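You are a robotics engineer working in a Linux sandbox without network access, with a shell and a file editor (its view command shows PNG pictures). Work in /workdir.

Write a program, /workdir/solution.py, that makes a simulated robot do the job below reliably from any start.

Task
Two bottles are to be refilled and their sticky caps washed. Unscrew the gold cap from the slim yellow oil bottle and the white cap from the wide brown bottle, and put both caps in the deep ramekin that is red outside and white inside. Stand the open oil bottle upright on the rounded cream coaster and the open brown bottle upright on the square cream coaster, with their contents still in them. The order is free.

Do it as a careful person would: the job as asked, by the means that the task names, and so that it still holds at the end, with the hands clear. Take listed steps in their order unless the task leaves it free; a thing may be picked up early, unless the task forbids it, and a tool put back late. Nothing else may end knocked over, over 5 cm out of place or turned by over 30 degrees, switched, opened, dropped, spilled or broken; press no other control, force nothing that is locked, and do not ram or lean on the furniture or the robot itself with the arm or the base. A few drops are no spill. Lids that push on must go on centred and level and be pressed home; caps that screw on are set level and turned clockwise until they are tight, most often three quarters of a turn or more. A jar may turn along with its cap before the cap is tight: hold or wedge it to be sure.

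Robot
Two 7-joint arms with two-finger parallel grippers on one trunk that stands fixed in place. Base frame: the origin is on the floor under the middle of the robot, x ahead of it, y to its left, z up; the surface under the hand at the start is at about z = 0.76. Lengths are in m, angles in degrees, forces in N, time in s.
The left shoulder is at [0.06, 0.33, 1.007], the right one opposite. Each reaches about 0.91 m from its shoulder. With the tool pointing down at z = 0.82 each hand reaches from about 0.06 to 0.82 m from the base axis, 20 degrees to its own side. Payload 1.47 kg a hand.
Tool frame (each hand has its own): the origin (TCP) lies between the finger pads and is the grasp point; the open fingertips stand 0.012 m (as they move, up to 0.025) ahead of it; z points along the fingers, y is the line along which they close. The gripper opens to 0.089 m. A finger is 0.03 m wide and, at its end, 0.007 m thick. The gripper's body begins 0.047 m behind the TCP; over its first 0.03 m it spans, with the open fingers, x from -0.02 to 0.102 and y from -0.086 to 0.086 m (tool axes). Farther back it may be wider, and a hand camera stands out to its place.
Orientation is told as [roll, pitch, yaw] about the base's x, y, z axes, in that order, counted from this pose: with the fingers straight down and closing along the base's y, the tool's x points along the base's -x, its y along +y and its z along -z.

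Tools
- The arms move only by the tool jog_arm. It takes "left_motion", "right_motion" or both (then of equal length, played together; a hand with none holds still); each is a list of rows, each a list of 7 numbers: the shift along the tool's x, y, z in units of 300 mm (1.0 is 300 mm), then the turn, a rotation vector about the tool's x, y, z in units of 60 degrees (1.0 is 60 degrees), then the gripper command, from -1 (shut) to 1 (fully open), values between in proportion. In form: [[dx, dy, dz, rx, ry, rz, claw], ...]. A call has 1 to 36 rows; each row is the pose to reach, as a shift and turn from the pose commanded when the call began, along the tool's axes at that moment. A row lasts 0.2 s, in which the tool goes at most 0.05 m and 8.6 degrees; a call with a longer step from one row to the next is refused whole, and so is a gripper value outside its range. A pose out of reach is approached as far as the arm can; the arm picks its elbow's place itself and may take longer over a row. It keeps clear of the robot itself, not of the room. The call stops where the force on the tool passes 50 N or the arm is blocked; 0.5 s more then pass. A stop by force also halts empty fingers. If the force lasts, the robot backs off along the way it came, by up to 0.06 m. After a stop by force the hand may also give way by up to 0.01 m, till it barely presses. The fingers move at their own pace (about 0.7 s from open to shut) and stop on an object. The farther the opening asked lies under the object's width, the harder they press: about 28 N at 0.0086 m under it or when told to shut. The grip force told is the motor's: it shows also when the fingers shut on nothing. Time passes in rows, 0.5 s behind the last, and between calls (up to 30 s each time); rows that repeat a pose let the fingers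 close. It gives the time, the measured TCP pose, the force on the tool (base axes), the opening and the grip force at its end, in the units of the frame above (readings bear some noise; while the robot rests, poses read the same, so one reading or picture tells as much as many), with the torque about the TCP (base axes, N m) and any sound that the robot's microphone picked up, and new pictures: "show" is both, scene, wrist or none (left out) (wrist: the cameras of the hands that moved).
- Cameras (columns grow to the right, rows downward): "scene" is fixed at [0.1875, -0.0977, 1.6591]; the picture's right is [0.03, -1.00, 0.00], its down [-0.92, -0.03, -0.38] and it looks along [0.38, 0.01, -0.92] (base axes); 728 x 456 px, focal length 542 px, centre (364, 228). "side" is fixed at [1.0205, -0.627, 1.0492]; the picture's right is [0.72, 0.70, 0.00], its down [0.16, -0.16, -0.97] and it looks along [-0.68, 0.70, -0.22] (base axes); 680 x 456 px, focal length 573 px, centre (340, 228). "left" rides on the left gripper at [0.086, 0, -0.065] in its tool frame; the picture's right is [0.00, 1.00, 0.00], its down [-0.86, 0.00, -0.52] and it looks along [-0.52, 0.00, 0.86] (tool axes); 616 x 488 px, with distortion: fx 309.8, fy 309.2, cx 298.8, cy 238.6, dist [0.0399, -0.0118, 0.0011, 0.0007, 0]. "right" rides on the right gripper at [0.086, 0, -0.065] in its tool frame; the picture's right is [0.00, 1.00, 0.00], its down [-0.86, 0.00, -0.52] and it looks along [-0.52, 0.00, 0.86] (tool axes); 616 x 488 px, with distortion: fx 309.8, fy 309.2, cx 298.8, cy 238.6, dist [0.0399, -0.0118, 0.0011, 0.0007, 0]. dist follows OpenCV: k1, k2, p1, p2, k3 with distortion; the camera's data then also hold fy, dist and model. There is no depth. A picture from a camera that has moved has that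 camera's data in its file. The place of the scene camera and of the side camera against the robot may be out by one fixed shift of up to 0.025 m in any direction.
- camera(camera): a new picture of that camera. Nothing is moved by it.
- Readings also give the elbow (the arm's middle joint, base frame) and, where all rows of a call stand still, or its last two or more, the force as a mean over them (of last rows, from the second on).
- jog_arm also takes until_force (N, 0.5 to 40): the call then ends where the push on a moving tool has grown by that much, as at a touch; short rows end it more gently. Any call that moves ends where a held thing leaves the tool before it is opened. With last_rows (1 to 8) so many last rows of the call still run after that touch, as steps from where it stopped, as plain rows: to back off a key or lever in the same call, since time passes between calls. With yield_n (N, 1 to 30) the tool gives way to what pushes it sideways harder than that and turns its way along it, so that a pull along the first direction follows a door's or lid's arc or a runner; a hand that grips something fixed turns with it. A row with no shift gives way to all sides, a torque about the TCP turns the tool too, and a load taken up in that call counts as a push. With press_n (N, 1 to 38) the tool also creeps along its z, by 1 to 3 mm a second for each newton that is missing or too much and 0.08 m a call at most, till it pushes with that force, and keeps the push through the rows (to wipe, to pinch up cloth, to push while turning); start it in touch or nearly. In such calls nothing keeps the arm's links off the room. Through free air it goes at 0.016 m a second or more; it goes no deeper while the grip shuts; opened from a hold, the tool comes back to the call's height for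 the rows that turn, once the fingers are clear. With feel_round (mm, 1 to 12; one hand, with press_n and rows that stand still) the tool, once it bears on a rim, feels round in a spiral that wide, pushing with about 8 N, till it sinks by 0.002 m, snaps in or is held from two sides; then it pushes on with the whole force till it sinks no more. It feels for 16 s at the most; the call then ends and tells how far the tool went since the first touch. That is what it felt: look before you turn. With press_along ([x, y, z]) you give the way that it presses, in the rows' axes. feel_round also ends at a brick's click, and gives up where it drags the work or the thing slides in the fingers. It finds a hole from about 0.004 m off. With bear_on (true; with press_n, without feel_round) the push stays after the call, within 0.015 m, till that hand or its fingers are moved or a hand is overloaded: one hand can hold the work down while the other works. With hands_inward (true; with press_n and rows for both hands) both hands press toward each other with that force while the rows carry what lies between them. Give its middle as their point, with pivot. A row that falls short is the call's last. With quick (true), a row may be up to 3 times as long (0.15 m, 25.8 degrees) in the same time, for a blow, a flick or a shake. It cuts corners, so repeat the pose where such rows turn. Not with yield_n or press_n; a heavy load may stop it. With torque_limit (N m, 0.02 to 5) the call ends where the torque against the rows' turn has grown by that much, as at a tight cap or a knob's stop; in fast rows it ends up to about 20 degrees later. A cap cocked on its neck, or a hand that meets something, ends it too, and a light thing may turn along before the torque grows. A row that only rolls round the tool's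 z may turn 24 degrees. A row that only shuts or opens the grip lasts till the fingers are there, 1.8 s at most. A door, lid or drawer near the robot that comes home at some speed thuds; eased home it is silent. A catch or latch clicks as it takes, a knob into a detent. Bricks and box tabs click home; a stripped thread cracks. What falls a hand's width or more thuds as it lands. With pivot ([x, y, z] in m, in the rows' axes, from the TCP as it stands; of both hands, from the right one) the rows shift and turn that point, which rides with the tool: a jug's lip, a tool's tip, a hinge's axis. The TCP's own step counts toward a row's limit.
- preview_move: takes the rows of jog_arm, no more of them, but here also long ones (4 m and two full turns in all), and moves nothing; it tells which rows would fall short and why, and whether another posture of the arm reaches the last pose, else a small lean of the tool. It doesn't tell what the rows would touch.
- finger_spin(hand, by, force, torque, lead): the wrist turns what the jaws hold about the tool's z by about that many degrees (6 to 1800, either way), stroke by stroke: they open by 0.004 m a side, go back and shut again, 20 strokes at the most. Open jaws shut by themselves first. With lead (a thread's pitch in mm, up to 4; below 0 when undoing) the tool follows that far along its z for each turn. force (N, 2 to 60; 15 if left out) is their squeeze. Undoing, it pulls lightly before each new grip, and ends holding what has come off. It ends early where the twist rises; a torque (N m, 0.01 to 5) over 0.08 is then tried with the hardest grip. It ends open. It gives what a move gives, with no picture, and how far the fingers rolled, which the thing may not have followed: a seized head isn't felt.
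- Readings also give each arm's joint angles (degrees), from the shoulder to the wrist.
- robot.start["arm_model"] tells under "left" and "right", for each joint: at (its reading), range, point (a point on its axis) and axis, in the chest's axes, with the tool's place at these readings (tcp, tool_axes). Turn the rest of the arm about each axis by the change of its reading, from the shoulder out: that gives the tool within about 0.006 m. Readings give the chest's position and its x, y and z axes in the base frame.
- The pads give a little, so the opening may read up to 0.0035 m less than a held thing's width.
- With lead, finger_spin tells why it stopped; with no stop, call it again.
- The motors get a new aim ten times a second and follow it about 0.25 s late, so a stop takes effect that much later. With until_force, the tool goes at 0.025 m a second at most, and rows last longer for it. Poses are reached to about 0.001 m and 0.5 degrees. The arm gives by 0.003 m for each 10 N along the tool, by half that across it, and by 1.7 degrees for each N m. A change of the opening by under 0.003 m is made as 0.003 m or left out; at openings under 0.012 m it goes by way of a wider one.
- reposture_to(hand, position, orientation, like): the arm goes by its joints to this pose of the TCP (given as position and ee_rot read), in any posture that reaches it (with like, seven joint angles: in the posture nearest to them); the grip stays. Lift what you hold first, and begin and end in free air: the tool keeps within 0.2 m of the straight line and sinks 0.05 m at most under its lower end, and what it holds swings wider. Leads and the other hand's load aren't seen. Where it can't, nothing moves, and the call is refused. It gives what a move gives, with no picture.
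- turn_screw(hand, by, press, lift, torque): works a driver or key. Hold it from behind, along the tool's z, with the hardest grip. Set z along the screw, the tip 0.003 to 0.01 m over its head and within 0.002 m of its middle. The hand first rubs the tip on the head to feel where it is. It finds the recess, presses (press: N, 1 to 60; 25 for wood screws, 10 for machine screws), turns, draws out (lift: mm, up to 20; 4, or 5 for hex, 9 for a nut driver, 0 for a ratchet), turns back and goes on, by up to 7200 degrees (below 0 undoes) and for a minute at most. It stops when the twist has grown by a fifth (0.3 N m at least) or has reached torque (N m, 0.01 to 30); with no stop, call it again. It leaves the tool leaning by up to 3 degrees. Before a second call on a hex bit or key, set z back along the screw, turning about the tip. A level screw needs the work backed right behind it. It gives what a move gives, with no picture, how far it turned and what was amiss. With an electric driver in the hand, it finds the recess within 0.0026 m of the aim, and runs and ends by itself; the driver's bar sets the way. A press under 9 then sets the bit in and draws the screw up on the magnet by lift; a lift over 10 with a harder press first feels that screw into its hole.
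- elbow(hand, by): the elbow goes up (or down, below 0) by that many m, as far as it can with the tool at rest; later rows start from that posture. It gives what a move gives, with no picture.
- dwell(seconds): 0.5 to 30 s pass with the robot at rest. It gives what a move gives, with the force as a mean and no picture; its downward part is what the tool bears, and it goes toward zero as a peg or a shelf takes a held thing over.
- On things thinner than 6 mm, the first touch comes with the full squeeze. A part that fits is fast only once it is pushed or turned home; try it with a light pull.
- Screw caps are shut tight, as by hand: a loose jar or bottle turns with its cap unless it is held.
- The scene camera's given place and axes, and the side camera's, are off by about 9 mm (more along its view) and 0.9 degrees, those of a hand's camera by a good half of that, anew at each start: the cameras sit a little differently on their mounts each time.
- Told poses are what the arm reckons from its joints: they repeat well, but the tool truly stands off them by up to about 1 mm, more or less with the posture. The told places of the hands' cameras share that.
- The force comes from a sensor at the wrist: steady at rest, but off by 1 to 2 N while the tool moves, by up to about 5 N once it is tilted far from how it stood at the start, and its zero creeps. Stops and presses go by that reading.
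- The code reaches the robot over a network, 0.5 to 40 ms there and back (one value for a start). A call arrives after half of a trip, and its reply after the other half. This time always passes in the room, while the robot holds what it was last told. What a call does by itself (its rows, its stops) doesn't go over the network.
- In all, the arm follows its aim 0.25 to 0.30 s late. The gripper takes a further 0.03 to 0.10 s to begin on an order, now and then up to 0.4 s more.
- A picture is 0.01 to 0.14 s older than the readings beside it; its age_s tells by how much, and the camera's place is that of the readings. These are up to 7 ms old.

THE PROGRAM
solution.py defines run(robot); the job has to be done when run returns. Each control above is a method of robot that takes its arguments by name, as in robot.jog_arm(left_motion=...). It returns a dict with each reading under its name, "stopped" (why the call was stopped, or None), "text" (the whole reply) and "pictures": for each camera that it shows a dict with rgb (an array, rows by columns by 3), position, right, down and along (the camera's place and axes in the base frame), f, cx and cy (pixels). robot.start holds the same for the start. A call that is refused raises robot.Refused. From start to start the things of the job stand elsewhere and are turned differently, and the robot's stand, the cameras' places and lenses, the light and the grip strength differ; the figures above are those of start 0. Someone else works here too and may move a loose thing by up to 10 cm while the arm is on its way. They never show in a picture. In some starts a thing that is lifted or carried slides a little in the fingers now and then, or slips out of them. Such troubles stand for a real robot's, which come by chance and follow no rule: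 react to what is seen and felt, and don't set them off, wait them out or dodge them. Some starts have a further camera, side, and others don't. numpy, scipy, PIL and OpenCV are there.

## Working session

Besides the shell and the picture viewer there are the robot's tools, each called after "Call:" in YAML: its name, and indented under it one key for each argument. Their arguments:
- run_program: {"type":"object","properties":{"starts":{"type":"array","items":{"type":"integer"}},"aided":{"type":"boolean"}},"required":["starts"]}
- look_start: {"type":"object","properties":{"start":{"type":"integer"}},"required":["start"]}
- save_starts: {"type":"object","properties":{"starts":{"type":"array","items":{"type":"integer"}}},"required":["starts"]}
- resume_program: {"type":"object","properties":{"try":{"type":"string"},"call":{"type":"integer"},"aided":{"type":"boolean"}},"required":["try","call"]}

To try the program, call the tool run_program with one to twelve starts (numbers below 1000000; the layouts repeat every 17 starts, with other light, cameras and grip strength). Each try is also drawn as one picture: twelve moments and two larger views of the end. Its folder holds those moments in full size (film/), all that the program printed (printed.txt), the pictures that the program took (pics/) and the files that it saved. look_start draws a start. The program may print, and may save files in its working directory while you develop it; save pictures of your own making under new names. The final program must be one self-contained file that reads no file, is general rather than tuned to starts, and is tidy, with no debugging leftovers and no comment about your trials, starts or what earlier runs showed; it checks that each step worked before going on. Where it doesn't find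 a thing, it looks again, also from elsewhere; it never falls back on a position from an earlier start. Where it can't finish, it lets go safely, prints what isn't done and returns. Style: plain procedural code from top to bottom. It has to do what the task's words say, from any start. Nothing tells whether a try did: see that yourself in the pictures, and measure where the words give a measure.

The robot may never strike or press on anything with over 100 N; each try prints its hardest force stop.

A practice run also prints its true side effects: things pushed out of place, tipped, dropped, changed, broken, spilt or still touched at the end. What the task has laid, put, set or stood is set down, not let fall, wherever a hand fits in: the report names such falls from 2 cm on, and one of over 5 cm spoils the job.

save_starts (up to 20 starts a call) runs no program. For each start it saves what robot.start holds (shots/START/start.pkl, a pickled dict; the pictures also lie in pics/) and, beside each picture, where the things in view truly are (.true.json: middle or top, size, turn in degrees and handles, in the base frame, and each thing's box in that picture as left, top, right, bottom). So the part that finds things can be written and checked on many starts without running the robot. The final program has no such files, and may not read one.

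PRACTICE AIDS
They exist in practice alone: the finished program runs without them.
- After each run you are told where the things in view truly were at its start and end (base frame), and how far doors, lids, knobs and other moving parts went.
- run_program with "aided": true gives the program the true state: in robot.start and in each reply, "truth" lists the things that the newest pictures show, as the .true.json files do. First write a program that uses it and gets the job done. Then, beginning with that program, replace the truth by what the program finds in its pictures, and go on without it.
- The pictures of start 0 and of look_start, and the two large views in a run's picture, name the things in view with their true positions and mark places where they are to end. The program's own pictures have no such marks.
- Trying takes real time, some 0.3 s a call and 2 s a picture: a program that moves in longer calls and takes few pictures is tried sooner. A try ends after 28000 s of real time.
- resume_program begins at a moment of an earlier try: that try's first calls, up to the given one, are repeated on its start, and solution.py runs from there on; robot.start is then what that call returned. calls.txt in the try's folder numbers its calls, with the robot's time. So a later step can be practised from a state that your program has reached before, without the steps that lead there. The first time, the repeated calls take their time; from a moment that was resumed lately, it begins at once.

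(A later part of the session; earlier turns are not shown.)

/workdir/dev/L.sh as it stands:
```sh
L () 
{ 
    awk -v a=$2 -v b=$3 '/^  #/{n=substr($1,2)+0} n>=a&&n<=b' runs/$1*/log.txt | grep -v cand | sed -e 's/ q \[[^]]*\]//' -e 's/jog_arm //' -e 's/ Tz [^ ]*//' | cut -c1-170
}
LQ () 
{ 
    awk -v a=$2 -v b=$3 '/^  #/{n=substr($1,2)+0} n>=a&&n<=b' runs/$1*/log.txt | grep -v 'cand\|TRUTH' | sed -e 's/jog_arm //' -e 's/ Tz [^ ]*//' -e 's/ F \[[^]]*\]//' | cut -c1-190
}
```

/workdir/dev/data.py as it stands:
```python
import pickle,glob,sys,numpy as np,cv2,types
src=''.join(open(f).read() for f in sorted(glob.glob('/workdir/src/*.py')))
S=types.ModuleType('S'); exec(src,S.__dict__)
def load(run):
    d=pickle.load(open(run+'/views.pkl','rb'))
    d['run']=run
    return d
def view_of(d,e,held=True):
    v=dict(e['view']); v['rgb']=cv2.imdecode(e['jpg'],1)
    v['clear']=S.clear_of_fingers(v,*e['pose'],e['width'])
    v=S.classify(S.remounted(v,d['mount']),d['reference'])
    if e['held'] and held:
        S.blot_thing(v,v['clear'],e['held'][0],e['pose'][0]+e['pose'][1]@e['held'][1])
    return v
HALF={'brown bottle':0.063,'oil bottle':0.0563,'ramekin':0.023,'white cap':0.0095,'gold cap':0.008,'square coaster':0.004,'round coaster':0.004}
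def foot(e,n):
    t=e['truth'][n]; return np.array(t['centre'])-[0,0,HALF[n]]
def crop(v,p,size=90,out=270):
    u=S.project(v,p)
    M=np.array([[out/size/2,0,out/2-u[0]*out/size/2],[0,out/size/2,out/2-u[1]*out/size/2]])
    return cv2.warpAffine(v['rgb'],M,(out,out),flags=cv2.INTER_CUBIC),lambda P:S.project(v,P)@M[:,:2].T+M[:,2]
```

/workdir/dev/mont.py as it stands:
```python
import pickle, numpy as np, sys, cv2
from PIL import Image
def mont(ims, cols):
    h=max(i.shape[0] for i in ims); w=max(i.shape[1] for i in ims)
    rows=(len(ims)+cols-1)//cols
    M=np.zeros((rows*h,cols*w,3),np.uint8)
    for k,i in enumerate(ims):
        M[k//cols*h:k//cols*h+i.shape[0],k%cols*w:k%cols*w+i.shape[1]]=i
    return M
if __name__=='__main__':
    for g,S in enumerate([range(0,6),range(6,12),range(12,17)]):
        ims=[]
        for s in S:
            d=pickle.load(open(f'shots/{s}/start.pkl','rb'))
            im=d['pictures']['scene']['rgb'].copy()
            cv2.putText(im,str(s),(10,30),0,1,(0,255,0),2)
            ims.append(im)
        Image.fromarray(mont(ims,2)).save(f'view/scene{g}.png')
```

Call:
run_program:
  starts: [27,30,31,32,33,21,22,23]
  aided: true

```text
start 27: the program ran to its end; ended at 362 s after 195 calls; force stops 0; side effects: none; picture: runs/012_start27/film.png
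truly, at the start (base frame, m): oil bottle middle [0.569, 0.055, 0.816], turned -157.0 degrees; lid middle [0.569, 0.055, 0.868], turned -157.0 degrees; ramekin middle [0.607, -0.164, 0.783], turned 96.0 degrees; vitamin bottle middle [0.722, 0.059, 0.823], turned -96.0 degrees; lid middle [0.722, 0.059, 0.88], turned -96.0 degrees; round clay coaster middle [0.425, -0.211, 0.764], turned 50.0 degrees; square clay coaster middle [0.529, -0.355, 0.764], turned -157.0 degrees; wheel speed dial middle [0.462, 0.331, 0.799], turned to 0.0 degrees (shut 0.0, open 180.0); wheel head middle [0.458, 0.396, 0.841], turned -90.0 degrees; used paper towel middle [0.394, 0.247, 0.765], its own corners [[0.346, 0.277, 0.763], [0.392, 0.19, 0.765], [0.442, 0.216, 0.763], [0.397, 0.304, 0.764]], 100% lying open; used paper towel middle [0.384, 0.271, 0.77], its own corners [[0.34, 0.333, 0.769], [0.402, 0.195, 0.768], [0.429, 0.209, 0.771], [0.367, 0.347, 0.771]], 90% lying open; clear plastic film middle [0.438, 0.051, 0.773], its own corners [[0.354, 0.121, 0.76], [0.341, 0.001, 0.76], [0.522, -0.019, 0.76], [0.536, 0.098, 0.76]], 99% lying open; cardboard box middle [0.476, 0.336, 0.801], turned -71.0 degrees; clay mould tube middle [0.571, 0.245, 0.784], turned -90.0 degrees; splash pan middle [0.458, 0.396, 0.827], turned -79.0 degrees; clear parts tray middle [0.436, 0.045, 0.769], turned -90.0 degrees
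truly, at the end (base frame, m): oil bottle middle [0.424, -0.21, 0.824], turned -176.0 degrees; lid middle [0.606, -0.164, 0.795], turned -158.0 degrees; ramekin middle [0.607, -0.164, 0.783], turned 96.0 degrees; vitamin bottle middle [0.525, -0.355, 0.831], turned -129.0 degrees; lid middle [0.608, -0.165, 0.777], turned -113.0 degrees; round clay coaster middle [0.425, -0.211, 0.764], turned 50.0 degrees; square clay coaster middle [0.529, -0.355, 0.764], turned -157.0 degrees; wheel head middle [0.458, 0.396, 0.841], turned -90.0 degrees; splash pan middle [0.458, 0.396, 0.827], turned -79.0 degrees; mini pottery wheel middle [0.458, 0.396, 0.796], turned -79.0 degrees; wheel speed dial middle [0.462, 0.331, 0.799], turned to 0.0 degrees (shut 0.0, open 180.0); smeared foil scrap middle [0.341, 0.379, 0.764], its own corners [[0.319, 0.407, 0.763], [0.325, 0.347, 0.763], [0.363, 0.351, 0.763], [0.357, 0.411, 0.763]], 100% lying open; clay comb middle [0.39, 0.394, 0.764], turned -90.0 degrees; cardboard box middle [0.476, 0.336, 0.801], turned -71.0 degrees; bowl shaping guide middle [0.431, 0.331, 0.767], turned -90.0 degrees; vase shaping guide middle [0.416, 0.317, 0.767], turned -90.0 degrees
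truly, parts that move: wheel speed dial turns from 0 (shut) to 180 (open) degrees: 0 at the start, 0 to 0 on the way, 0 at the end

start 30: the program ran to its end; ended at 412 s after 230 calls; force stops 0; side effects: none; picture: runs/012_start30/film.png
truly, at the start (base frame, m): oil bottle middle [0.587, 0.117, 0.816], turned 74.0 degrees; lid middle [0.587, 0.117, 0.868], turned 74.0 degrees; ramekin middle [0.525, -0.022, 0.783], turned 171.0 degrees; vitamin bottle middle [0.733, -0.065, 0.823], turned -170.0 degrees; lid middle [0.733, -0.065, 0.88], turned -170.0 degrees; round clay coaster middle [0.484, -0.295, 0.764], turned -87.0 degrees; square clay coaster middle [0.627, -0.17, 0.764], turned 28.0 degrees; clear plastic film middle [0.438, 0.101, 0.773], its own corners [[0.354, 0.171, 0.76], [0.341, 0.051, 0.76], [0.522, 0.031, 0.76], [0.536, 0.148, 0.76]], 99% lying open; clear parts tray middle [0.436, 0.095, 0.769], turned -90.0 degrees; instruction leaflet middle [0.427, 0.089, 0.76], its own corners [[0.338, 0.147, 0.76], [0.358, 0.009, 0.76], [0.516, 0.032, 0.76], [0.496, 0.17, 0.76]], 100% lying open; used paper towel middle [0.394, 0.297, 0.765], its own corners [[0.346, 0.327, 0.763], [0.392, 0.24, 0.765], [0.442, 0.266, 0.763], [0.397, 0.354, 0.764]], 100% lying open; used paper towel middle [0.385, 0.321, 0.77], its own corners [[0.34, 0.383, 0.769], [0.402, 0.245, 0.768], [0.429, 0.259, 0.771], [0.367, 0.397, 0.771]], 90% lying open; wheel speed dial middle [0.462, 0.381, 0.799], turned to 0.0 degrees (shut 0.0, open 180.0); clay mould tube middle [0.571, 0.295, 0.784], turned -90.0 degrees; vase shaping guide middle [0.416, 0.367, 0.767], turned -90.0 degrees; wheel head middle [0.458, 0.446, 0.841], turned -90.0 degrees
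truly, at the end (base frame, m): oil bottle middle [0.486, -0.296, 0.824], turned 40.0 degrees; lid middle [0.526, -0.021, 0.795], turned 75.0 degrees; ramekin middle [0.525, -0.022, 0.783], turned 171.0 degrees; vitamin bottle middle [0.628, -0.167, 0.831], turned -176.0 degrees; lid middle [0.524, -0.022, 0.777], turned 125.0 degrees; round clay coaster middle [0.484, -0.295, 0.764], turned -87.0 degrees; square clay coaster middle [0.627, -0.17, 0.764], turned 28.0 degrees; wheel head middle [0.458, 0.446, 0.841], turned -90.0 degrees; splash pan middle [0.458, 0.446, 0.827], turned -79.0 degrees; wheel speed dial middle [0.462, 0.381, 0.799], turned to 0.0 degrees (shut 0.0, open 180.0); mini pottery wheel middle [0.458, 0.446, 0.796], turned -79.0 degrees; smeared foil scrap middle [0.341, 0.429, 0.764], its own corners [[0.319, 0.457, 0.763], [0.325, 0.397, 0.763], [0.363, 0.401, 0.763], [0.357, 0.461, 0.763]], 100% lying open; clay comb middle [0.39, 0.444, 0.764], turned -90.0 degrees; cardboard box middle [0.476, 0.386, 0.801], turned -71.0 degrees; vase shaping guide middle [0.416, 0.367, 0.767], turned -90.0 degrees; used paper towel middle [0.385, 0.321, 0.77], its own corners [[0.34, 0.383, 0.769], [0.402, 0.245, 0.768], [0.429, 0.259, 0.771], [0.367, 0.397, 0.771]], 90% lying open
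truly, parts that move: wheel speed dial turns from 0 (shut) to 180 (open) degrees: 0 at the start, 0 to 0 on the way, 0 at the end; tea light carton lid turns from 0 (shut) to 170 (open) degrees: -0 at the start, -0 to -0 on the way, -0 at the end

start 31: the program ran to its end; ended at 395 s after 211 calls; force stops 0; side effects: none; picture: runs/012_start31/film.png
truly, at the start (base frame, m): oil bottle middle [0.519, 0.203, 0.816], turned -91.0 degrees; lid middle [0.519, 0.203, 0.868], turned -91.0 degrees; ramekin middle [0.528, 0.114, 0.783], turned 95.0 degrees; vitamin bottle middle [0.671, -0.038, 0.823], turned -110.0 degrees; lid middle [0.671, -0.038, 0.88], turned -110.0 degrees; round clay coaster middle [0.313, -0.158, 0.764], turned 158.0 degrees; square clay coaster middle [0.671, -0.169, 0.764], turned -143.0 degrees; clear plastic film middle [0.338, 0.151, 0.773], its own corners [[0.254, 0.221, 0.76], [0.241, 0.101, 0.76], [0.422, 0.081, 0.76], [0.436, 0.198, 0.76]], 99% lying open; clear parts tray middle [0.336, 0.145, 0.769], turned -90.0 degrees; clay mould tube middle [0.471, 0.345, 0.784], turned -90.0 degrees; instruction leaflet middle [0.327, 0.139, 0.76], its own corners [[0.238, 0.197, 0.76], [0.258, 0.059, 0.76], [0.416, 0.082, 0.76], [0.396, 0.22, 0.76]], 100% lying open; torn foil strip middle [0.544, 0.412, 0.832], turned -90.0 degrees; clay press cap middle [0.546, 0.433, 0.848], turned -71.0 degrees; clay press middle [0.488, 0.371, 0.788], turned -71.0 degrees; used paper towel middle [0.294, 0.347, 0.765], its own corners [[0.246, 0.377, 0.763], [0.292, 0.29, 0.765], [0.342, 0.316, 0.763], [0.297, 0.404, 0.764]], 100% lying open; wheel speed dial middle [0.362, 0.431, 0.799], turned to 0.0 degrees (shut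 0.0, open 180.0)
truly, at the end (base frame, m): oil bottle middle [0.315, -0.158, 0.824], turned -103.0 degrees; lid middle [0.528, 0.115, 0.795], turned -64.0 degrees; ramekin middle [0.528, 0.114, 0.783], turned 95.0 degrees; vitamin bottle middle [0.673, -0.17, 0.831], turned -120.0 degrees; lid middle [0.527, 0.114, 0.777], turned -133.0 degrees; round clay coaster middle [0.313, -0.158, 0.764], turned 158.0 degrees; square clay coaster middle [0.671, -0.17, 0.764], turned -143.0 degrees; wheel head middle [0.358, 0.496, 0.841], turned -90.0 degrees; splash pan middle [0.358, 0.496, 0.827], turned -79.0 degrees; wheel speed dial middle [0.362, 0.431, 0.799], turned to 0.0 degrees (shut 0.0, open 180.0); cardboard box middle [0.376, 0.436, 0.801], turned -71.0 degrees; mini pottery wheel middle [0.358, 0.496, 0.796], turned -79.0 degrees; clay lump middle [0.521, 0.523, 0.86]; clay press cap middle [0.546, 0.433, 0.848], turned -71.0 degrees; vase shaping guide middle [0.316, 0.417, 0.767], turned -90.0 degrees; bowl shaping guide middle [0.331, 0.431, 0.767], turned -90.0 degrees
truly, parts that move: wheel speed dial turns from 0 (shut) to 180 (open) degrees: 0 at the start, 0 to 0 on the way, 0 at the end; tea light carton lid turns from 0 (shut) to 170 (open) degrees: -0 at the start, -0 to -0 on the way, -0 at the end

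start 32: the program ran to its end; ended at 418 s after 229 calls; force stops 0; side effects: none; picture: runs/012_start32/film.png
truly, at the start (base frame, m): oil bottle middle [0.582, 0.097, 0.816], turned -85.0 degrees; lid middle [0.582, 0.097, 0.868], turned -85.0 degrees; ramekin middle [0.646, -0.044, 0.783], turned 145.0 degrees; vitamin bottle middle [0.698, 0.082, 0.823], turned -86.0 degrees; lid middle [0.698, 0.082, 0.88], turned -86.0 degrees; round clay coaster middle [0.366, -0.25, 0.764], turned -36.0 degrees; square clay coaster middle [0.808, -0.257, 0.764], turned -149.0 degrees; used paper towel middle [0.394, 0.247, 0.765], its own corners [[0.346, 0.278, 0.763], [0.391, 0.19, 0.765], [0.442, 0.216, 0.763], [0.397, 0.304, 0.764]], 100% lying open; clear plastic film middle [0.438, 0.051, 0.773], its own corners [[0.354, 0.121, 0.76], [0.341, 0.001, 0.76], [0.522, -0.019, 0.76], [0.536, 0.098, 0.76]], 99% lying open; used paper towel middle [0.384, 0.271, 0.77], its own corners [[0.339, 0.333, 0.769], [0.402, 0.195, 0.768], [0.429, 0.209, 0.771], [0.366, 0.347, 0.771]], 90% lying open; clear parts tray middle [0.436, 0.045, 0.769], turned -90.0 degrees; wheel head middle [0.458, 0.396, 0.841], turned -90.0 degrees; wheel speed dial middle [0.462, 0.331, 0.799], turned to 0.0 degrees (shut 0.0, open 180.0); instruction leaflet middle [0.427, 0.039, 0.76], its own corners [[0.338, 0.097, 0.76], [0.358, -0.041, 0.76], [0.516, -0.018, 0.76], [0.496, 0.12, 0.76]], 100% lying open; vase shaping guide middle [0.416, 0.317, 0.767], turned -90.0 degrees; cardboard box middle [0.476, 0.336, 0.801], turned -71.0 degrees
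truly, at the end (base frame, m): oil bottle middle [0.368, -0.251, 0.824], turned -110.0 degrees; lid middle [0.646, -0.045, 0.795], turned -70.0 degrees; ramekin middle [0.646, -0.044, 0.783], turned 145.0 degrees; vitamin bottle middle [0.808, -0.258, 0.831], turned -114.0 degrees; lid middle [0.645, -0.043, 0.777], turned -148.0 degrees; round clay coaster middle [0.366, -0.25, 0.764], turned -36.0 degrees; square clay coaster middle [0.808, -0.257, 0.764], turned -149.0 degrees; wheel head middle [0.458, 0.396, 0.841], turned -90.0 degrees; splash pan middle [0.458, 0.396, 0.827], turned -79.0 degrees; mini pottery wheel middle [0.458, 0.396, 0.796], turned -79.0 degrees; wheel speed dial middle [0.462, 0.331, 0.799], turned to 0.0 degrees (shut 0.0, open 180.0); smeared foil scrap middle [0.341, 0.379, 0.764], its own corners [[0.319, 0.407, 0.763], [0.325, 0.347, 0.763], [0.363, 0.351, 0.763], [0.357, 0.411, 0.763]], 100% lying open; clay comb middle [0.39, 0.394, 0.764], turned -90.0 degrees; power station handle middle [0.542, 0.67, 0.964], turned to 80.0 degrees (shut 0.0, open 90.0); orange paint pot middle [0.489, 0.685, 0.917], turned -90.0 degrees; cardboard box middle [0.476, 0.336, 0.801], turned -71.0 degrees
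truly, parts that move: wheel speed dial turns from 0 (shut) to 180 (open) degrees: 0 at the start, 0 to 0 on the way, 0 at the end; power station handle turns from 0 (shut) to 90 (open) degrees: 80 at the start, 80 to 80 on the way, 80 at the end; tea light carton lid turns from 0 (shut) to 170 (open) degrees: -0 at the start, -0 to -0 on the way, -0 at the end

start 33: the program ran to its end; ended at 405 s after 223 calls; force stops 0; side effects: none; picture: runs/012_start33/film.png
truly, at the start (base frame, m): oil bottle middle [0.578, 0.063, 0.816], turned 96.0 degrees; lid middle [0.578, 0.063, 0.868], turned 96.0 degrees; ramekin middle [0.596, -0.063, 0.783], turned 84.0 degrees; vitamin bottle middle [0.698, -0.004, 0.823], turned 90.0 degrees; lid middle [0.698, -0.004, 0.88], turned 90.0 degrees; round clay coaster middle [0.401, -0.122, 0.764], turned -100.0 degrees; square clay coaster middle [0.738, -0.311, 0.764], turned -113.0 degrees; clear plastic film middle [0.438, 0.051, 0.773], its own corners [[0.354, 0.121, 0.76], [0.341, 0.001, 0.76], [0.522, -0.019, 0.76], [0.536, 0.098, 0.76]], 99% lying open; clear parts tray middle [0.436, 0.045, 0.769], turned -90.0 degrees; instruction leaflet middle [0.427, 0.039, 0.76], its own corners [[0.338, 0.097, 0.76], [0.358, -0.041, 0.76], [0.516, -0.018, 0.76], [0.496, 0.12, 0.76]], 100% lying open; used paper towel middle [0.394, 0.247, 0.765], its own corners [[0.346, 0.277, 0.763], [0.392, 0.19, 0.765], [0.442, 0.216, 0.763], [0.397, 0.304, 0.764]], 100% lying open; clay mould tube middle [0.571, 0.245, 0.784], turned -90.0 degrees; used paper towel middle [0.384, 0.271, 0.77], its own corners [[0.34, 0.333, 0.769], [0.402, 0.195, 0.768], [0.429, 0.209, 0.771], [0.367, 0.347, 0.771]], 90%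 lying open; wheel speed dial middle [0.462, 0.331, 0.799], turned to 0.0 degrees (shut 0.0, open 180.0); cardboard box middle [0.476, 0.336, 0.801], turned -71.0 degrees; wheel head middle [0.458, 0.396, 0.841], turned -90.0 degrees
truly, at the end (base frame, m): oil bottle middle [0.402, -0.123, 0.824], turned 91.0 degrees; lid middle [0.596, -0.063, 0.795], turned 63.0 degrees; ramekin middle [0.597, -0.063, 0.783], turned 84.0 degrees; vitamin bottle middle [0.739, -0.31, 0.831], turned 65.0 degrees; lid middle [0.597, -0.064, 0.777], turned -25.0 degrees; round clay coaster middle [0.401, -0.122, 0.764], turned -100.0 degrees; square clay coaster middle [0.738, -0.311, 0.764], turned -113.0 degrees; wheel head middle [0.458, 0.396, 0.841], turned -90.0 degrees; splash pan middle [0.458, 0.396, 0.827], turned -79.0 degrees; mini pottery wheel middle [0.458, 0.396, 0.796], turned -79.0 degrees; wheel speed dial middle [0.462, 0.331, 0.799], turned to 0.0 degrees (shut 0.0, open 180.0); smeared foil scrap middle [0.341, 0.379, 0.764], its own corners [[0.319, 0.407, 0.763], [0.325, 0.347, 0.763], [0.363, 0.351, 0.763], [0.357, 0.411, 0.763]], 100% lying open; clay comb middle [0.39, 0.394, 0.764], turned -90.0 degrees; power station handle middle [0.543, 0.67, 0.964], turned to 80.0 degrees (shut 0.0, open 90.0); cardboard box middle [0.476, 0.336, 0.801], turned -71.0 degrees; small paintbrush middle [0.513, 0.671, 0.91], turned 3.0 degrees
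truly, parts that move: wheel speed dial turns from 0 (shut) to 180 (open) degrees: 0 at the start, 0 to 0 on the way, 0 at the end; power station handle turns from 0 (shut) to 90 (open) degrees: 80 at the start, 80 to 80 on the way, 80 at the end; tea light carton lid turns from 0 (shut) to 170 (open) degrees: -0 at the start, -0 to -0 on the way, -0 at the end; wheel spindle turns from 0 (shut) to 360 (open) degrees: -0 at the start, -0 to -0 on the way, -0 at the end

start 21: the program ran to its end; ended at 439 s after 226 calls; force stops 0; side effects: none; picture: runs/012_start21/film.png
truly, at the start (base frame, m): oil bottle middle [0.609, 0.128, 0.816], turned 25.0 degrees; lid middle [0.609, 0.128, 0.868], turned 25.0 degrees; ramekin middle [0.618, -0.007, 0.783], turned -74.0 degrees; vitamin bottle middle [0.722, 0.109, 0.823], turned -96.0 degrees; lid middle [0.722, 0.109, 0.88], turned -96.0 degrees; round clay coaster middle [0.74, -0.135, 0.764], turned -86.0 degrees; square clay coaster middle [0.574, -0.304, 0.764], turned -6.0 degrees; used paper towel middle [0.394, 0.297, 0.765], its own corners [[0.346, 0.327, 0.763], [0.392, 0.24, 0.765], [0.442, 0.266, 0.763], [0.397, 0.354, 0.764]], 100% lying open; used paper towel middle [0.385, 0.321, 0.77], its own corners [[0.34, 0.383, 0.769], [0.402, 0.245, 0.768], [0.429, 0.259, 0.771], [0.367, 0.397, 0.771]], 90% lying open; wheel speed dial middle [0.462, 0.381, 0.799], turned to 0.0 degrees (shut 0.0, open 180.0); wheel head middle [0.458, 0.446, 0.841], turned -90.0 degrees; cardboard box middle [0.476, 0.386, 0.801], turned -71.0 degrees; vase shaping guide middle [0.416, 0.367, 0.767], turned -90.0 degrees; splash pan middle [0.458, 0.446, 0.827], turned -79.0 degrees; clear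 plastic film middle [0.438, 0.101, 0.773], its own corners [[0.354, 0.171, 0.76], [0.341, 0.051, 0.76], [0.522, 0.031, 0.76], [0.536, 0.148, 0.76]], 99% lying open; bowl shaping guide middle [0.431, 0.381, 0.767], turned -90.0 degrees
truly, at the end (base frame, m): oil bottle middle [0.742, -0.133, 0.824], turned 3.0 degrees; lid middle [0.618, -0.009, 0.795], turned 61.0 degrees; ramekin middle [0.618, -0.007, 0.783], turned -74.0 degrees; vitamin bottle middle [0.575, -0.301, 0.831], turned -126.0 degrees; lid middle [0.617, -0.006, 0.777], turned 139.0 degrees; round clay coaster middle [0.74, -0.135, 0.764], turned -86.0 degrees; square clay coaster middle [0.574, -0.304, 0.764], turned -6.0 degrees; wheel head middle [0.458, 0.446, 0.841], turned -90.0 degrees; splash pan middle [0.458, 0.446, 0.827], turned -79.0 degrees; wheel speed dial middle [0.462, 0.381, 0.799], turned to 0.0 degrees (shut 0.0, open 180.0); mini pottery wheel middle [0.458, 0.446, 0.796], turned -79.0 degrees; smeared foil scrap middle [0.341, 0.429, 0.764], its own corners [[0.319, 0.457, 0.763], [0.325, 0.397, 0.763], [0.363, 0.401, 0.763], [0.357, 0.461, 0.763]], 100% lying open; clay comb middle [0.39, 0.444, 0.764], turned -90.0 degrees; cardboard box middle [0.476, 0.386, 0.801], turned -71.0 degrees; vase shaping guide middle [0.416, 0.367, 0.767], turned -90.0 degrees; used paper towel middle [0.385, 0.321, 0.77], its own corners [[0.34, 0.383, 0.769], [0.402, 0.245, 0.768], [0.429, 0.259, 0.771], [0.367, 0.397, 0.771]], 90% lying open
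truly, parts that move: wheel speed dial turns from 0 (shut) to 180 (open) degrees: 0 at the start, 0 to 0 on the way, 0 at the end; tea light carton lid turns from 0 (shut) to 170 (open) degrees: -0 at the start, -0 to -0 on the way, -0 at the end

start 22: the program ran to its end; ended at 388 s after 210 calls; force stops 0; side effects: none; picture: runs/012_start22/film.png
truly, at the start (base frame, m): oil bottle middle [0.582, 0.002, 0.816], turned 165.0 degrees; lid middle [0.582, 0.002, 0.868], turned 165.0 degrees; ramekin middle [0.615, -0.225, 0.783], turned 55.0 degrees; vitamin bottle middle [0.671, 0.022, 0.823], turned 166.0 degrees; lid middle [0.671, 0.022, 0.88], turned 166.0 degrees; round clay coaster middle [0.455, -0.193, 0.764], turned 128.0 degrees; square clay coaster middle [0.756, -0.277, 0.764], turned -135.0 degrees; wheel head middle [0.458, 0.346, 0.841], turned -90.0 degrees; wheel speed dial middle [0.462, 0.281, 0.799], turned to 0.0 degrees (shut 0.0, open 180.0); used paper towel middle [0.394, 0.197, 0.765], its own corners [[0.346, 0.227, 0.763], [0.392, 0.14, 0.765], [0.442, 0.166, 0.763], [0.397, 0.254, 0.764]], 100% lying open; used paper towel middle [0.384, 0.221, 0.77], its own corners [[0.34, 0.283, 0.769], [0.402, 0.145, 0.768], [0.429, 0.159, 0.771], [0.367, 0.297, 0.771]], 90% lying open; cardboard box middle [0.476, 0.286, 0.801], turned -71.0 degrees; splash pan middle [0.458, 0.346, 0.827], turned -79.0 degrees; clay mould tube middle [0.571, 0.195, 0.784], turned -90.0 degrees; vase shaping guide middle [0.416, 0.267, 0.767], turned -90.0 degrees; bowl shaping guide middle [0.431, 0.281, 0.767], turned -90.0 degrees
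truly, at the end (base frame, m): oil bottle middle [0.453, -0.192, 0.824], turned 152.0 degrees; lid middle [0.615, -0.227, 0.795], turned 51.0 degrees; ramekin middle [0.615, -0.227, 0.783], turned 56.0 degrees; vitamin bottle middle [0.757, -0.277, 0.831], turned 140.0 degrees; lid middle [0.617, -0.228, 0.777], turned 174.0 degrees; round clay coaster middle [0.455, -0.193, 0.764], turned 128.0 degrees; square clay coaster middle [0.756, -0.277, 0.764], turned -135.0 degrees; wheel head middle [0.458, 0.346, 0.841], turned -90.0 degrees; splash pan middle [0.458, 0.346, 0.827], turned -79.0 degrees; power station handle middle [0.543, 0.62, 0.964], turned to 80.0 degrees (shut 0.0, open 90.0); orange paint pot middle [0.489, 0.635, 0.917], turned -90.0 degrees; small paintbrush middle [0.513, 0.621, 0.91], turned 3.0 degrees; mini pottery wheel middle [0.458, 0.346, 0.796], turned -79.0 degrees; blue paint pot middle [0.521, 0.645, 0.917], turned -90.0 degrees; smeared foil scrap middle [0.341, 0.329, 0.764], its own corners [[0.319, 0.357, 0.763], [0.325, 0.297, 0.763], [0.363, 0.301, 0.763], [0.357, 0.361, 0.763]], 100% lying open; clay comb middle [0.39, 0.344, 0.764], turned -90.0 degrees
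truly, parts that move: wheel speed dial turns from 0 (shut) to 180 (open) degrees: 0 at the start, 0 to 0 on the way, 0 at the end; power station handle turns from 0 (shut) to 90 (open) degrees: 80 at the start, 80 to 80 on the way, 80 at the end; tea light carton lid turns from 0 (shut) to 170 (open) degrees: -0 at the start, -0 to -0 on the way, -0 at the end

start 23: the program ran to its end; ended at 411 s after 228 calls; force stops 0; side effects: none; picture: runs/012_start23/film.png
truly, at the start (base frame, m): oil bottle middle [0.51, 0.058, 0.816], turned 5.0 degrees; lid middle [0.51, 0.058, 0.868], turned 5.0 degrees; ramekin middle [0.579, -0.103, 0.783], turned -4.0 degrees; vitamin bottle middle [0.672, 0.009, 0.823], turned -96.0 degrees; lid middle [0.672, 0.009, 0.88], turned -96.0 degrees; round clay coaster middle [0.337, -0.202, 0.764], turned -43.0 degrees; square clay coaster middle [0.747, -0.287, 0.764], turned -159.0 degrees; clear plastic film middle [0.388, 0.001, 0.773], its own corners [[0.304, 0.071, 0.76], [0.291, -0.049, 0.76], [0.472, -0.069, 0.76], [0.486, 0.048, 0.76]], 99% lying open; clear parts tray middle [0.386, -0.005, 0.769], turned -90.0 degrees; instruction leaflet middle [0.377, -0.011, 0.76], its own corners [[0.288, 0.047, 0.76], [0.308, -0.091, 0.76], [0.466, -0.068, 0.76], [0.446, 0.07, 0.76]], 100% lying open; used paper towel middle [0.344, 0.197, 0.765], its own corners [[0.296, 0.227, 0.763], [0.342, 0.14, 0.765], [0.392, 0.166, 0.763], [0.347, 0.254, 0.764]], 100% lying open; wheel head middle [0.408, 0.346, 0.841], turned -90.0 degrees; wheel speed dial middle [0.412, 0.281, 0.799], turned to 0.0 degrees (shut 0.0, open 180.0); used paper towel middle [0.334, 0.221, 0.77], its own corners [[0.29, 0.283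, 0.769], [0.352, 0.145, 0.768], [0.379, 0.159, 0.771], [0.317, 0.297, 0.771]], 90% lying open; clay mould tube middle [0.521, 0.195, 0.784], turned -90.0 degrees; cardboard box middle [0.426, 0.286, 0.801], turned -71.0 degrees
truly, at the end (base frame, m): oil bottle middle [0.337, -0.201, 0.824], turned -9.0 degrees; lid middle [0.577, -0.101, 0.795], turned -13.0 degrees; ramekin middle [0.579, -0.103, 0.783], turned -4.0 degrees; vitamin bottle middle [0.747, -0.289, 0.831], turned -121.0 degrees; lid middle [0.579, -0.103, 0.777], turned 175.0 degrees; round clay coaster middle [0.337, -0.202, 0.764], turned -43.0 degrees; square clay coaster middle [0.747, -0.287, 0.764], turned -159.0 degrees; wheel head middle [0.408, 0.346, 0.841], turned -90.0 degrees; splash pan middle [0.408, 0.346, 0.827], turned -79.0 degrees; mini pottery wheel middle [0.408, 0.346, 0.796], turned -79.0 degrees; pottery wheel cord middle [0.408, 0.51, 0.786]; clay lump middle [0.571, 0.373, 0.86]; wheel speed dial middle [0.412, 0.281, 0.799], turned to 0.0 degrees (shut 0.0, open 180.0); clay comb middle [0.34, 0.344, 0.764], turned -90.0 degrees; splash hood middle [0.633, 0.453, 0.905], turned -71.0 degrees; smeared foil scrap middle [0.291, 0.329, 0.764], its own corners [[0.269, 0.357, 0.763], [0.275, 0.297, 0.763], [0.313, 0.301, 0.763], [0.307, 0.361, 0.763]], 100% lying open
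truly, parts that move: wheel speed dial turns from 0 (shut) to 180 (open) degrees: 0 at the start, 0 to 0 on the way, 0 at the end; tea light carton lid turns from 0 (shut) to 170 (open) degrees: -0 at the start, -0 to -0 on the way, -0 at the end
```

```bash
cd /workdir; python3 dev/brief.py 012; cat runs/012*/printed.txt; cat dev/slide.py | head -30; python3 dev/slide.py 012
```

```text
== runs/012_start21 move_b#18 no:squar#30 steady#36 unscre#43 put_in#80 [roomiest_roll -120#80] 
   #88 MOVED white cap [0.618, -0.006, 0.787] -> [0.617, -0.006, 0.777] tilt 0
 move_b#99 steady#111 unscre#118 put_in#155 [roomiest_roll 60#155] move_b#175 
   #183 STOP stopped in row 3 (right hand): the held thing left the tool; the commanded pose is now the measured one
 [carry_to False#183] [carry_to_coaster False#183] move_b#189 no:round#202 no:squar#221 no:round#221
== runs/012_start22 move_b#18 steady#30 unscre#37 put_in#74 
   #83 MOVED white cap [0.617, -0.226, 0.786] -> [0.617, -0.228, 0.777] tilt 0
 move_b#94 no:squar#106 move_b#113 no:round#125 steady#130 unscre#137 put_in#174 [roomiest_roll -60#174] no:squar#205 no:round#205
== runs/012_start23 move_b#18 steady#31 unscre#38 put_in#75 [roomiest_roll -30#75] 
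   #83 MOVED white cap [0.579, -0.103, 0.787] -> [0.579, -0.103, 0.777] tilt 0
 move_b#94 no:squar#106 move_b#113 steady#125 unscre#132 put_in#169 [roomiest_roll -30#169] move_b#188 ERR:oil#190(9.2,2.4) no:round#204 no:squar#223 no:round#223
== runs/012_start27 move_b#18 no:squar#30 steady#35 unscre#42 put_in#79 
   #87 MOVED white cap [0.607, -0.165, 0.786] -> [0.607, -0.165, 0.777] tilt 0
 move_b#98 no:round#110 steady#115 unscre#122 put_in#159 no:squar#190 no:round#190
== runs/012_start30 move_b#18 no:squar#30 steady#35 unscre#42 put_in#79 [roomiest_roll -30#79] 
   #87 MOVED white cap [0.524, -0.022, 0.787] -> [0.524, -0.023, 0.777] tilt 0
 move_b#98 no:round#106 [carry_to_coaster False#106] set_as#106 move_b#116 no:round#128 move_b#133 no:round#145 steady#150 unscre#157 put_in#194 no:squar#225 no:round#225
== runs/012_start31 move_b#18 no:squar#30 steady#35 unscre#42 put_in#79 [roomiest_roll 30#79] 
   #88 MOVED white cap [0.527, 0.114, 0.787] -> [0.528, 0.114, 0.777] tilt 0
 move_b#99 steady#112 unscre#119 put_in#156 move_b#175 no:round#187 no:squar#206 no:round#206
== runs/012_start32 move_b#18 steady#31 unscre#38 put_in#75 
   #84 MOVED white cap [0.645, -0.044, 0.787] -> [0.645, -0.043, 0.777] tilt 0
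 move_b#95 no:brown#97 no:squar#111 move_b#118 steady#130 unscre#137 put_in#174 move_b#193 no:round#205 no:squar#224 no:round#224
== runs/012_start33 move_b#18 steady#30 unscre#37 put_in#74 [roomiest_roll -60#74] 
   #82 MOVED white cap [0.597, -0.064, 0.787] -> [0.597, -0.063, 0.777] tilt 0
 move_b#93 no:squar#105 move_b#112 steady#124 unscre#131 put_in#168 [roomiest_roll -60#168] move_b#187 no:round#199 no:squar#218 no:round#218
"""offsets of carried things in the tool frame; prints changes > 1.8 mm"""
import sys,glob,re,numpy as np
from scipy.spatial.transform import Rotation as R
for pre in sys.argv[1:]:
  for d in sorted(glob.glob('runs/%s*'%pre)):
    out=[]; last={}; cur=None; held=0
    for l in open(d+'/log.txt'):
        m=re.match(r'  #(\d+) t=(\S+) (\w+) (left|right) (\[.*?\]) (\[.*?\]) w (\S+) (\S+) F',l)
        if m:
            if m[4]=='left': cur=None; continue
            cur=int(m[1]),np.array(eval(m[5])),R.from_euler('xyz',eval(m[6]),degrees=True).as_matrix()@np.diag([-1,1,-1]),float(m[7]),float(m[8])
            if cur[4]<0.5: last={}
            continue
        if l.startswith('  #'): cur=None
        m=re.match(r' +TRUTH (.*?) \[.*?\] -> (\[.*?\]) tilt (\S+)',l)
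        if m and cur and cur[4]>0.5:
            o=cur[2].T@(np.array(eval(m[2]))-cur[1])*1000
            if np.linalg.norm(o)>110: continue
            if m[1] in last:
                if np.linalg.norm(o-last[m[1]])>2.6: out.append('#%d %s %s'%(cur[0],m[1][:5],np.round(o-last[m[1]]).astype(int).tolist())); last[m[1]]=o
            else: last[m[1]]=o
    print(d,' '.join(out[:14]))
runs/012_start21 #183 oil b [7, 28, 29]
runs/012_start22 
runs/012_start23 
runs/012_start27 
runs/012_start30 
runs/012_start31 
runs/012_start32 
runs/012_start33 
```

View /workdir/runs/012_start32/film.png

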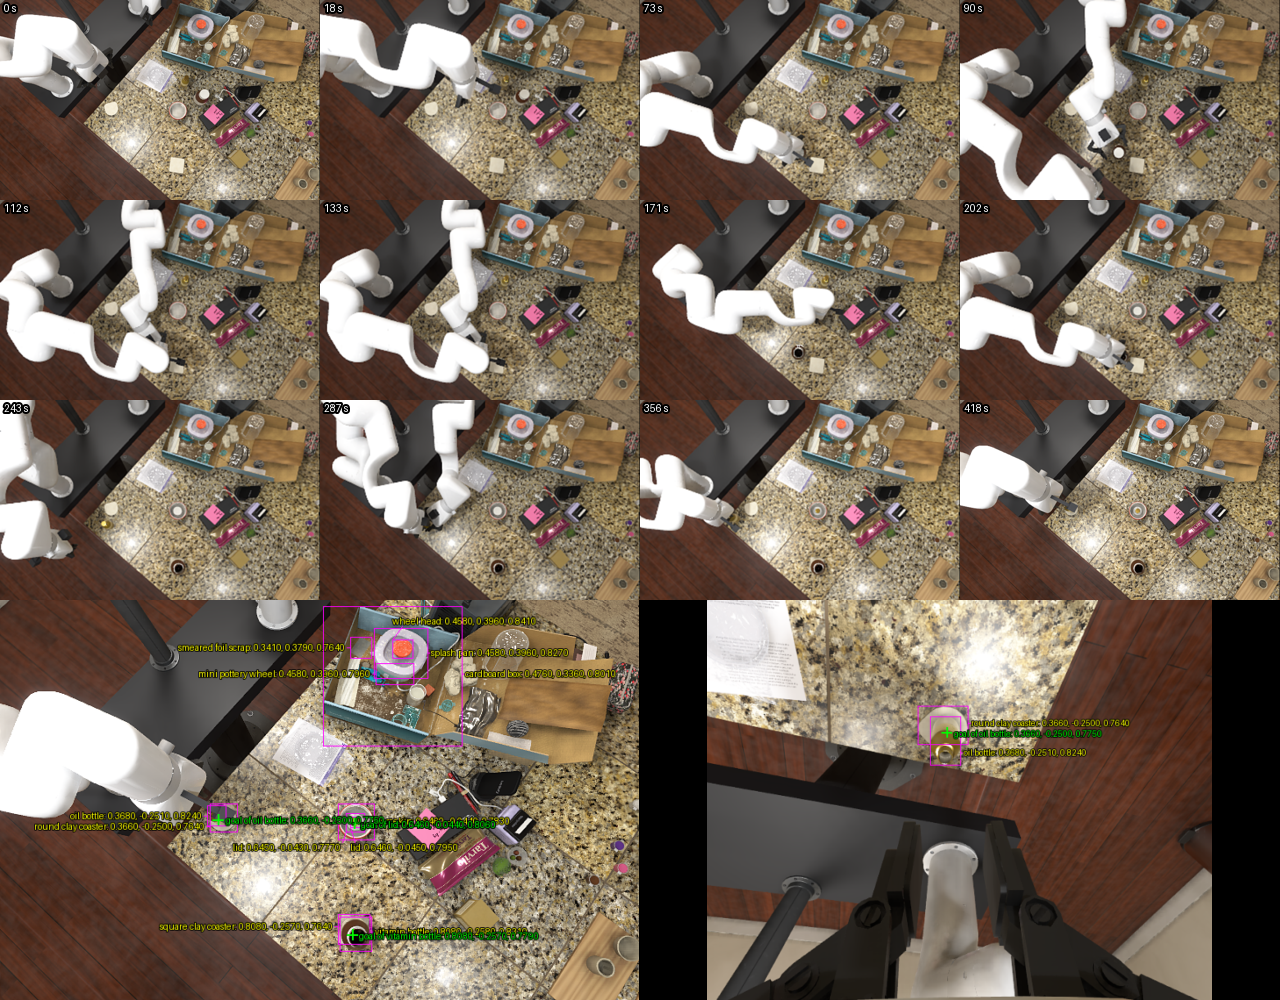

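```bash
cd /workdir && . dev/L.sh; L 012_start21 178 192 | cut -c1-200; echo; grep -n -A3 "#190 \|#188 " runs/012_start23/log.txt | cut -c1-200; grep -A3 "#106 " runs/012_start30/log.txt | cut -c1-200;  grep -A3 "#97 " runs/012_start32/log.txt | cut -c1-200; python3 dev/show.py oil 012_23:190 round 012_30:106 brown 012_32:97 oil 012_21:188
```

```text
  #178 camera right
    find oil bottle 1 True [0.7149, -0.2206] err [-1.1 -0.6]
  #179 t=349.4 right [0.7099, -0.2223, 0.8796] [0.2, 17.8, -170.3] w 0.0461 0.1 F [0.1, 0.3, 1.1] {'until_force': 4}  
  #180 t=351.0 right [0.71, -0.2225, 0.8803] [0.0, 17.9, -170.3] w 0.018 27.5 F [0.2, 0.9, 2.2]   
< pick_up True
> carry_to_coaster
> carry_to [0.6532, -0.1607]
    route [0.715, -0.2217] ([0.6841, -0.1912], 0.008) [0.6532, -0.1607]
  #181 t=352.5 right [0.71, -0.2243, 0.9047] [0.1, 17.8, -170.3] w 0.018 28.3 F [0.1, 0.4, -0.3]   
      TRUTH oil bottle [0.716, -0.221, 0.817] -> [0.716, -0.224, 0.841] tilt 1
  #182 t=353.8 right [0.6791, -0.1942, 0.9048] [0.2, 17.8, -167.3] w 0.018 27.9 F [0.2, 0.2, -0.1]   
      TRUTH oil bottle [0.716, -0.224, 0.841] -> [0.685, -0.193, 0.841] tilt 1
  #183 t=355.2 right [0.6478, -0.1635, 0.9053] [-0.2, 18.0, -164.1] w 0.0 22.9 F [0.3, 0.4, 1.0]  STOP stopped in row 3 (right hand): the held thing left the tool; the co
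      TRUTH oil bottle [0.685, -0.193, 0.841] -> [0.677, -0.185, 0.816] tilt 0
< carry_to False
< carry_to_coaster False
  #184 t=356.8 right [0.6478, -0.1637, 0.9052] [-0.1, 18.0, -164.1] w 0.052 0.1 F [0.0, 0.5, 1.0]   
  #185 t=358.0 right [0.6282, -0.1701, 0.9684] [-0.1, 18.0, -164.2] w 0.052 0.1 F [0.3, 0.1, 1.3]   
< move_bottle None
> locate oil bottle
  #186 t=359.3 right [0.6251, -0.169, 0.9539] [-0.3, 0.2, -164.1] w 0.052 0.0 F [-0.6, 0.3, 0.4]   
  #187 camera right
    find oil bottle 1 True [0.6763, -0.1859] err [-0.7 -0.9]
< locate [0.6763, -0.1859]
> locate round coaster
  #188 t=361.0 right [0.7373, -0.1362, 0.9532] [0.0, 9.6, -163.9] w 0.052 0.0 F [-0.5, 0.7, 0.7]   
  #189 camera right
    find round coaster 1 True [0.74, -0.1346] err [0.  0.4]
< locate [0.74, -0.1346]
> move_bottle oil bottle [0.74, -0.1346]
> pick_up oil bottle 18
  #190 t=363.4 right [0.6511, -0.1915, 0.948] [0.0, 18.2, -166.8] w 0.0461 0.1 F [0.0, 0.3, 0.8]   
  #191 t=364.2 right [0.6513, -0.1919, 0.9414] [-0.1, 18.0, -166.8] w 0.0461 0.0 F [0.1, 0.5, 0.9]   
  #192 camera right
    find oil bottle 1 True [0.6758, -0.1851] err [-1.2 -0.1]

395:  #188 camera right
396-    cand round coaster 0.75 0.51 [ 0.337 -0.201] | 0.27 0.18 [ 0.425 -0.216]
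397-    find round coaster 1 True [0.3374, -0.2012] err [0.4 0.8]
398-< locate [0.3374, -0.2012]
--
402:  #190 camera right
403-    cand oil bottle 0.78 0.23 [ 0.408 -0.259]
404-    find oil bottle 1 True [0.4082, -0.2586] err [9.2 2.4]
405-  #191 t=332.3 jog_arm right [0.4083, -0.2586, 0.9467] [-0.1, -0.1, -168.4] w 0.0456 0.0 F [0.3, 0.3, 0.0] Tz -0.02 q [-43, -32, 48, 139, 26, 65, -22]   
  #106 camera right
    cand round coaster 0.89 0.36 [ 0.485 -0.295]
    find round coaster 1 False [0.4849, -0.2948] 
< carry_to_coaster False
  #97 camera right
    cand brown bottle 0.62 0.26 [ 0.697 -0.263] | 0.60 0.13 [ 0.73  -0.397] | 0.56 0.13 [ 0.694 -0.395] | 0.51 0.13 [ 0.756 -0.399]
    find brown bottle 1 False [0.6969, -0.2631] 
> locate brown bottleTraceback (most recent call last):
  File "/workdir/dev/show.py", line 12, in <module>
    d=D.get(r) or D.setdefault(r,load(r)); e=[e for e in d['views'] if e['n']==int(n)][0]
                                             ~~~~~~~~~~~~~~~~~~~~~~~~~~~~~~~~~~~~~~~~~^^^
IndexError: list index out of range
```

View /workdir/view/a.png

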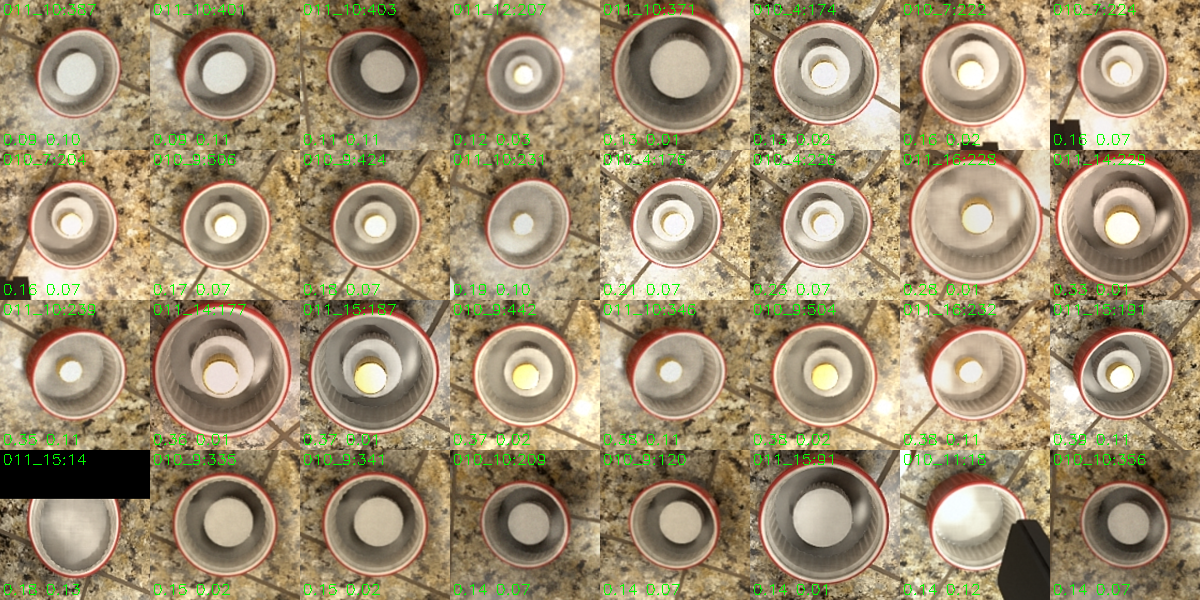

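```bash
cd /workdir && python3 dev/show.py oil 012_23:190 round 012_30:106 brown 012_32:97 oil 012_23:192; . dev/L.sh;  L 012_start23 190 197 | cut -c1-150
```

```text
  #190 camera right
    find oil bottle 1 True [0.4082, -0.2586] err [9.2 2.4]
  #191 t=332.3 right [0.4083, -0.2586, 0.9467] [-0.1, -0.1, -168.4] w 0.0456 0.0 F [0.3, 0.3, 0.0]   
  #192 camera right
    find oil bottle 1 True [0.3987, -0.2614] err [-0.3 -0.4]
  #193 t=333.5 right [0.3987, -0.261, 0.9469] [0.0, 0.0, -168.4] w 0.0456 0.0 F [-0.1, 0.4, 0.2]   
  #194 camera right
    find oil bottle 1 True [0.3992, -0.2611] err [ 0.2 -0.1]
  #195 t=337.1 right [0.3989, -0.2613, 0.8818] [-0.1, -0.1, -168.4] w 0.0456 0.0 F [0.9, 0.0, 0.1] {'until_force': 4}  
  #196 t=338.7 right [0.3988, -0.2614, 0.8814] [-0.1, -0.1, -168.4] w 0.0181 28.2 F [0.0, 0.3, 0.4]   
< pick_up True
> carry_to_coaster
> carry_to [0.3065, -0.2857]
    route [0.3985, -0.2612] ([0.3525, -0.2735], 0.008) [0.3065, -0.2857]
  #197 t=340.2 right [0.3983, -0.2609, 0.9066] [-0.1, -0.1, -168.5] w 0.0181 27.9 F [0.2, 0.2, -1.3]   
      TRUTH oil bottle [0.399, -0.261, 0.817] -> [0.399, -0.261, 0.842] tilt 0
```

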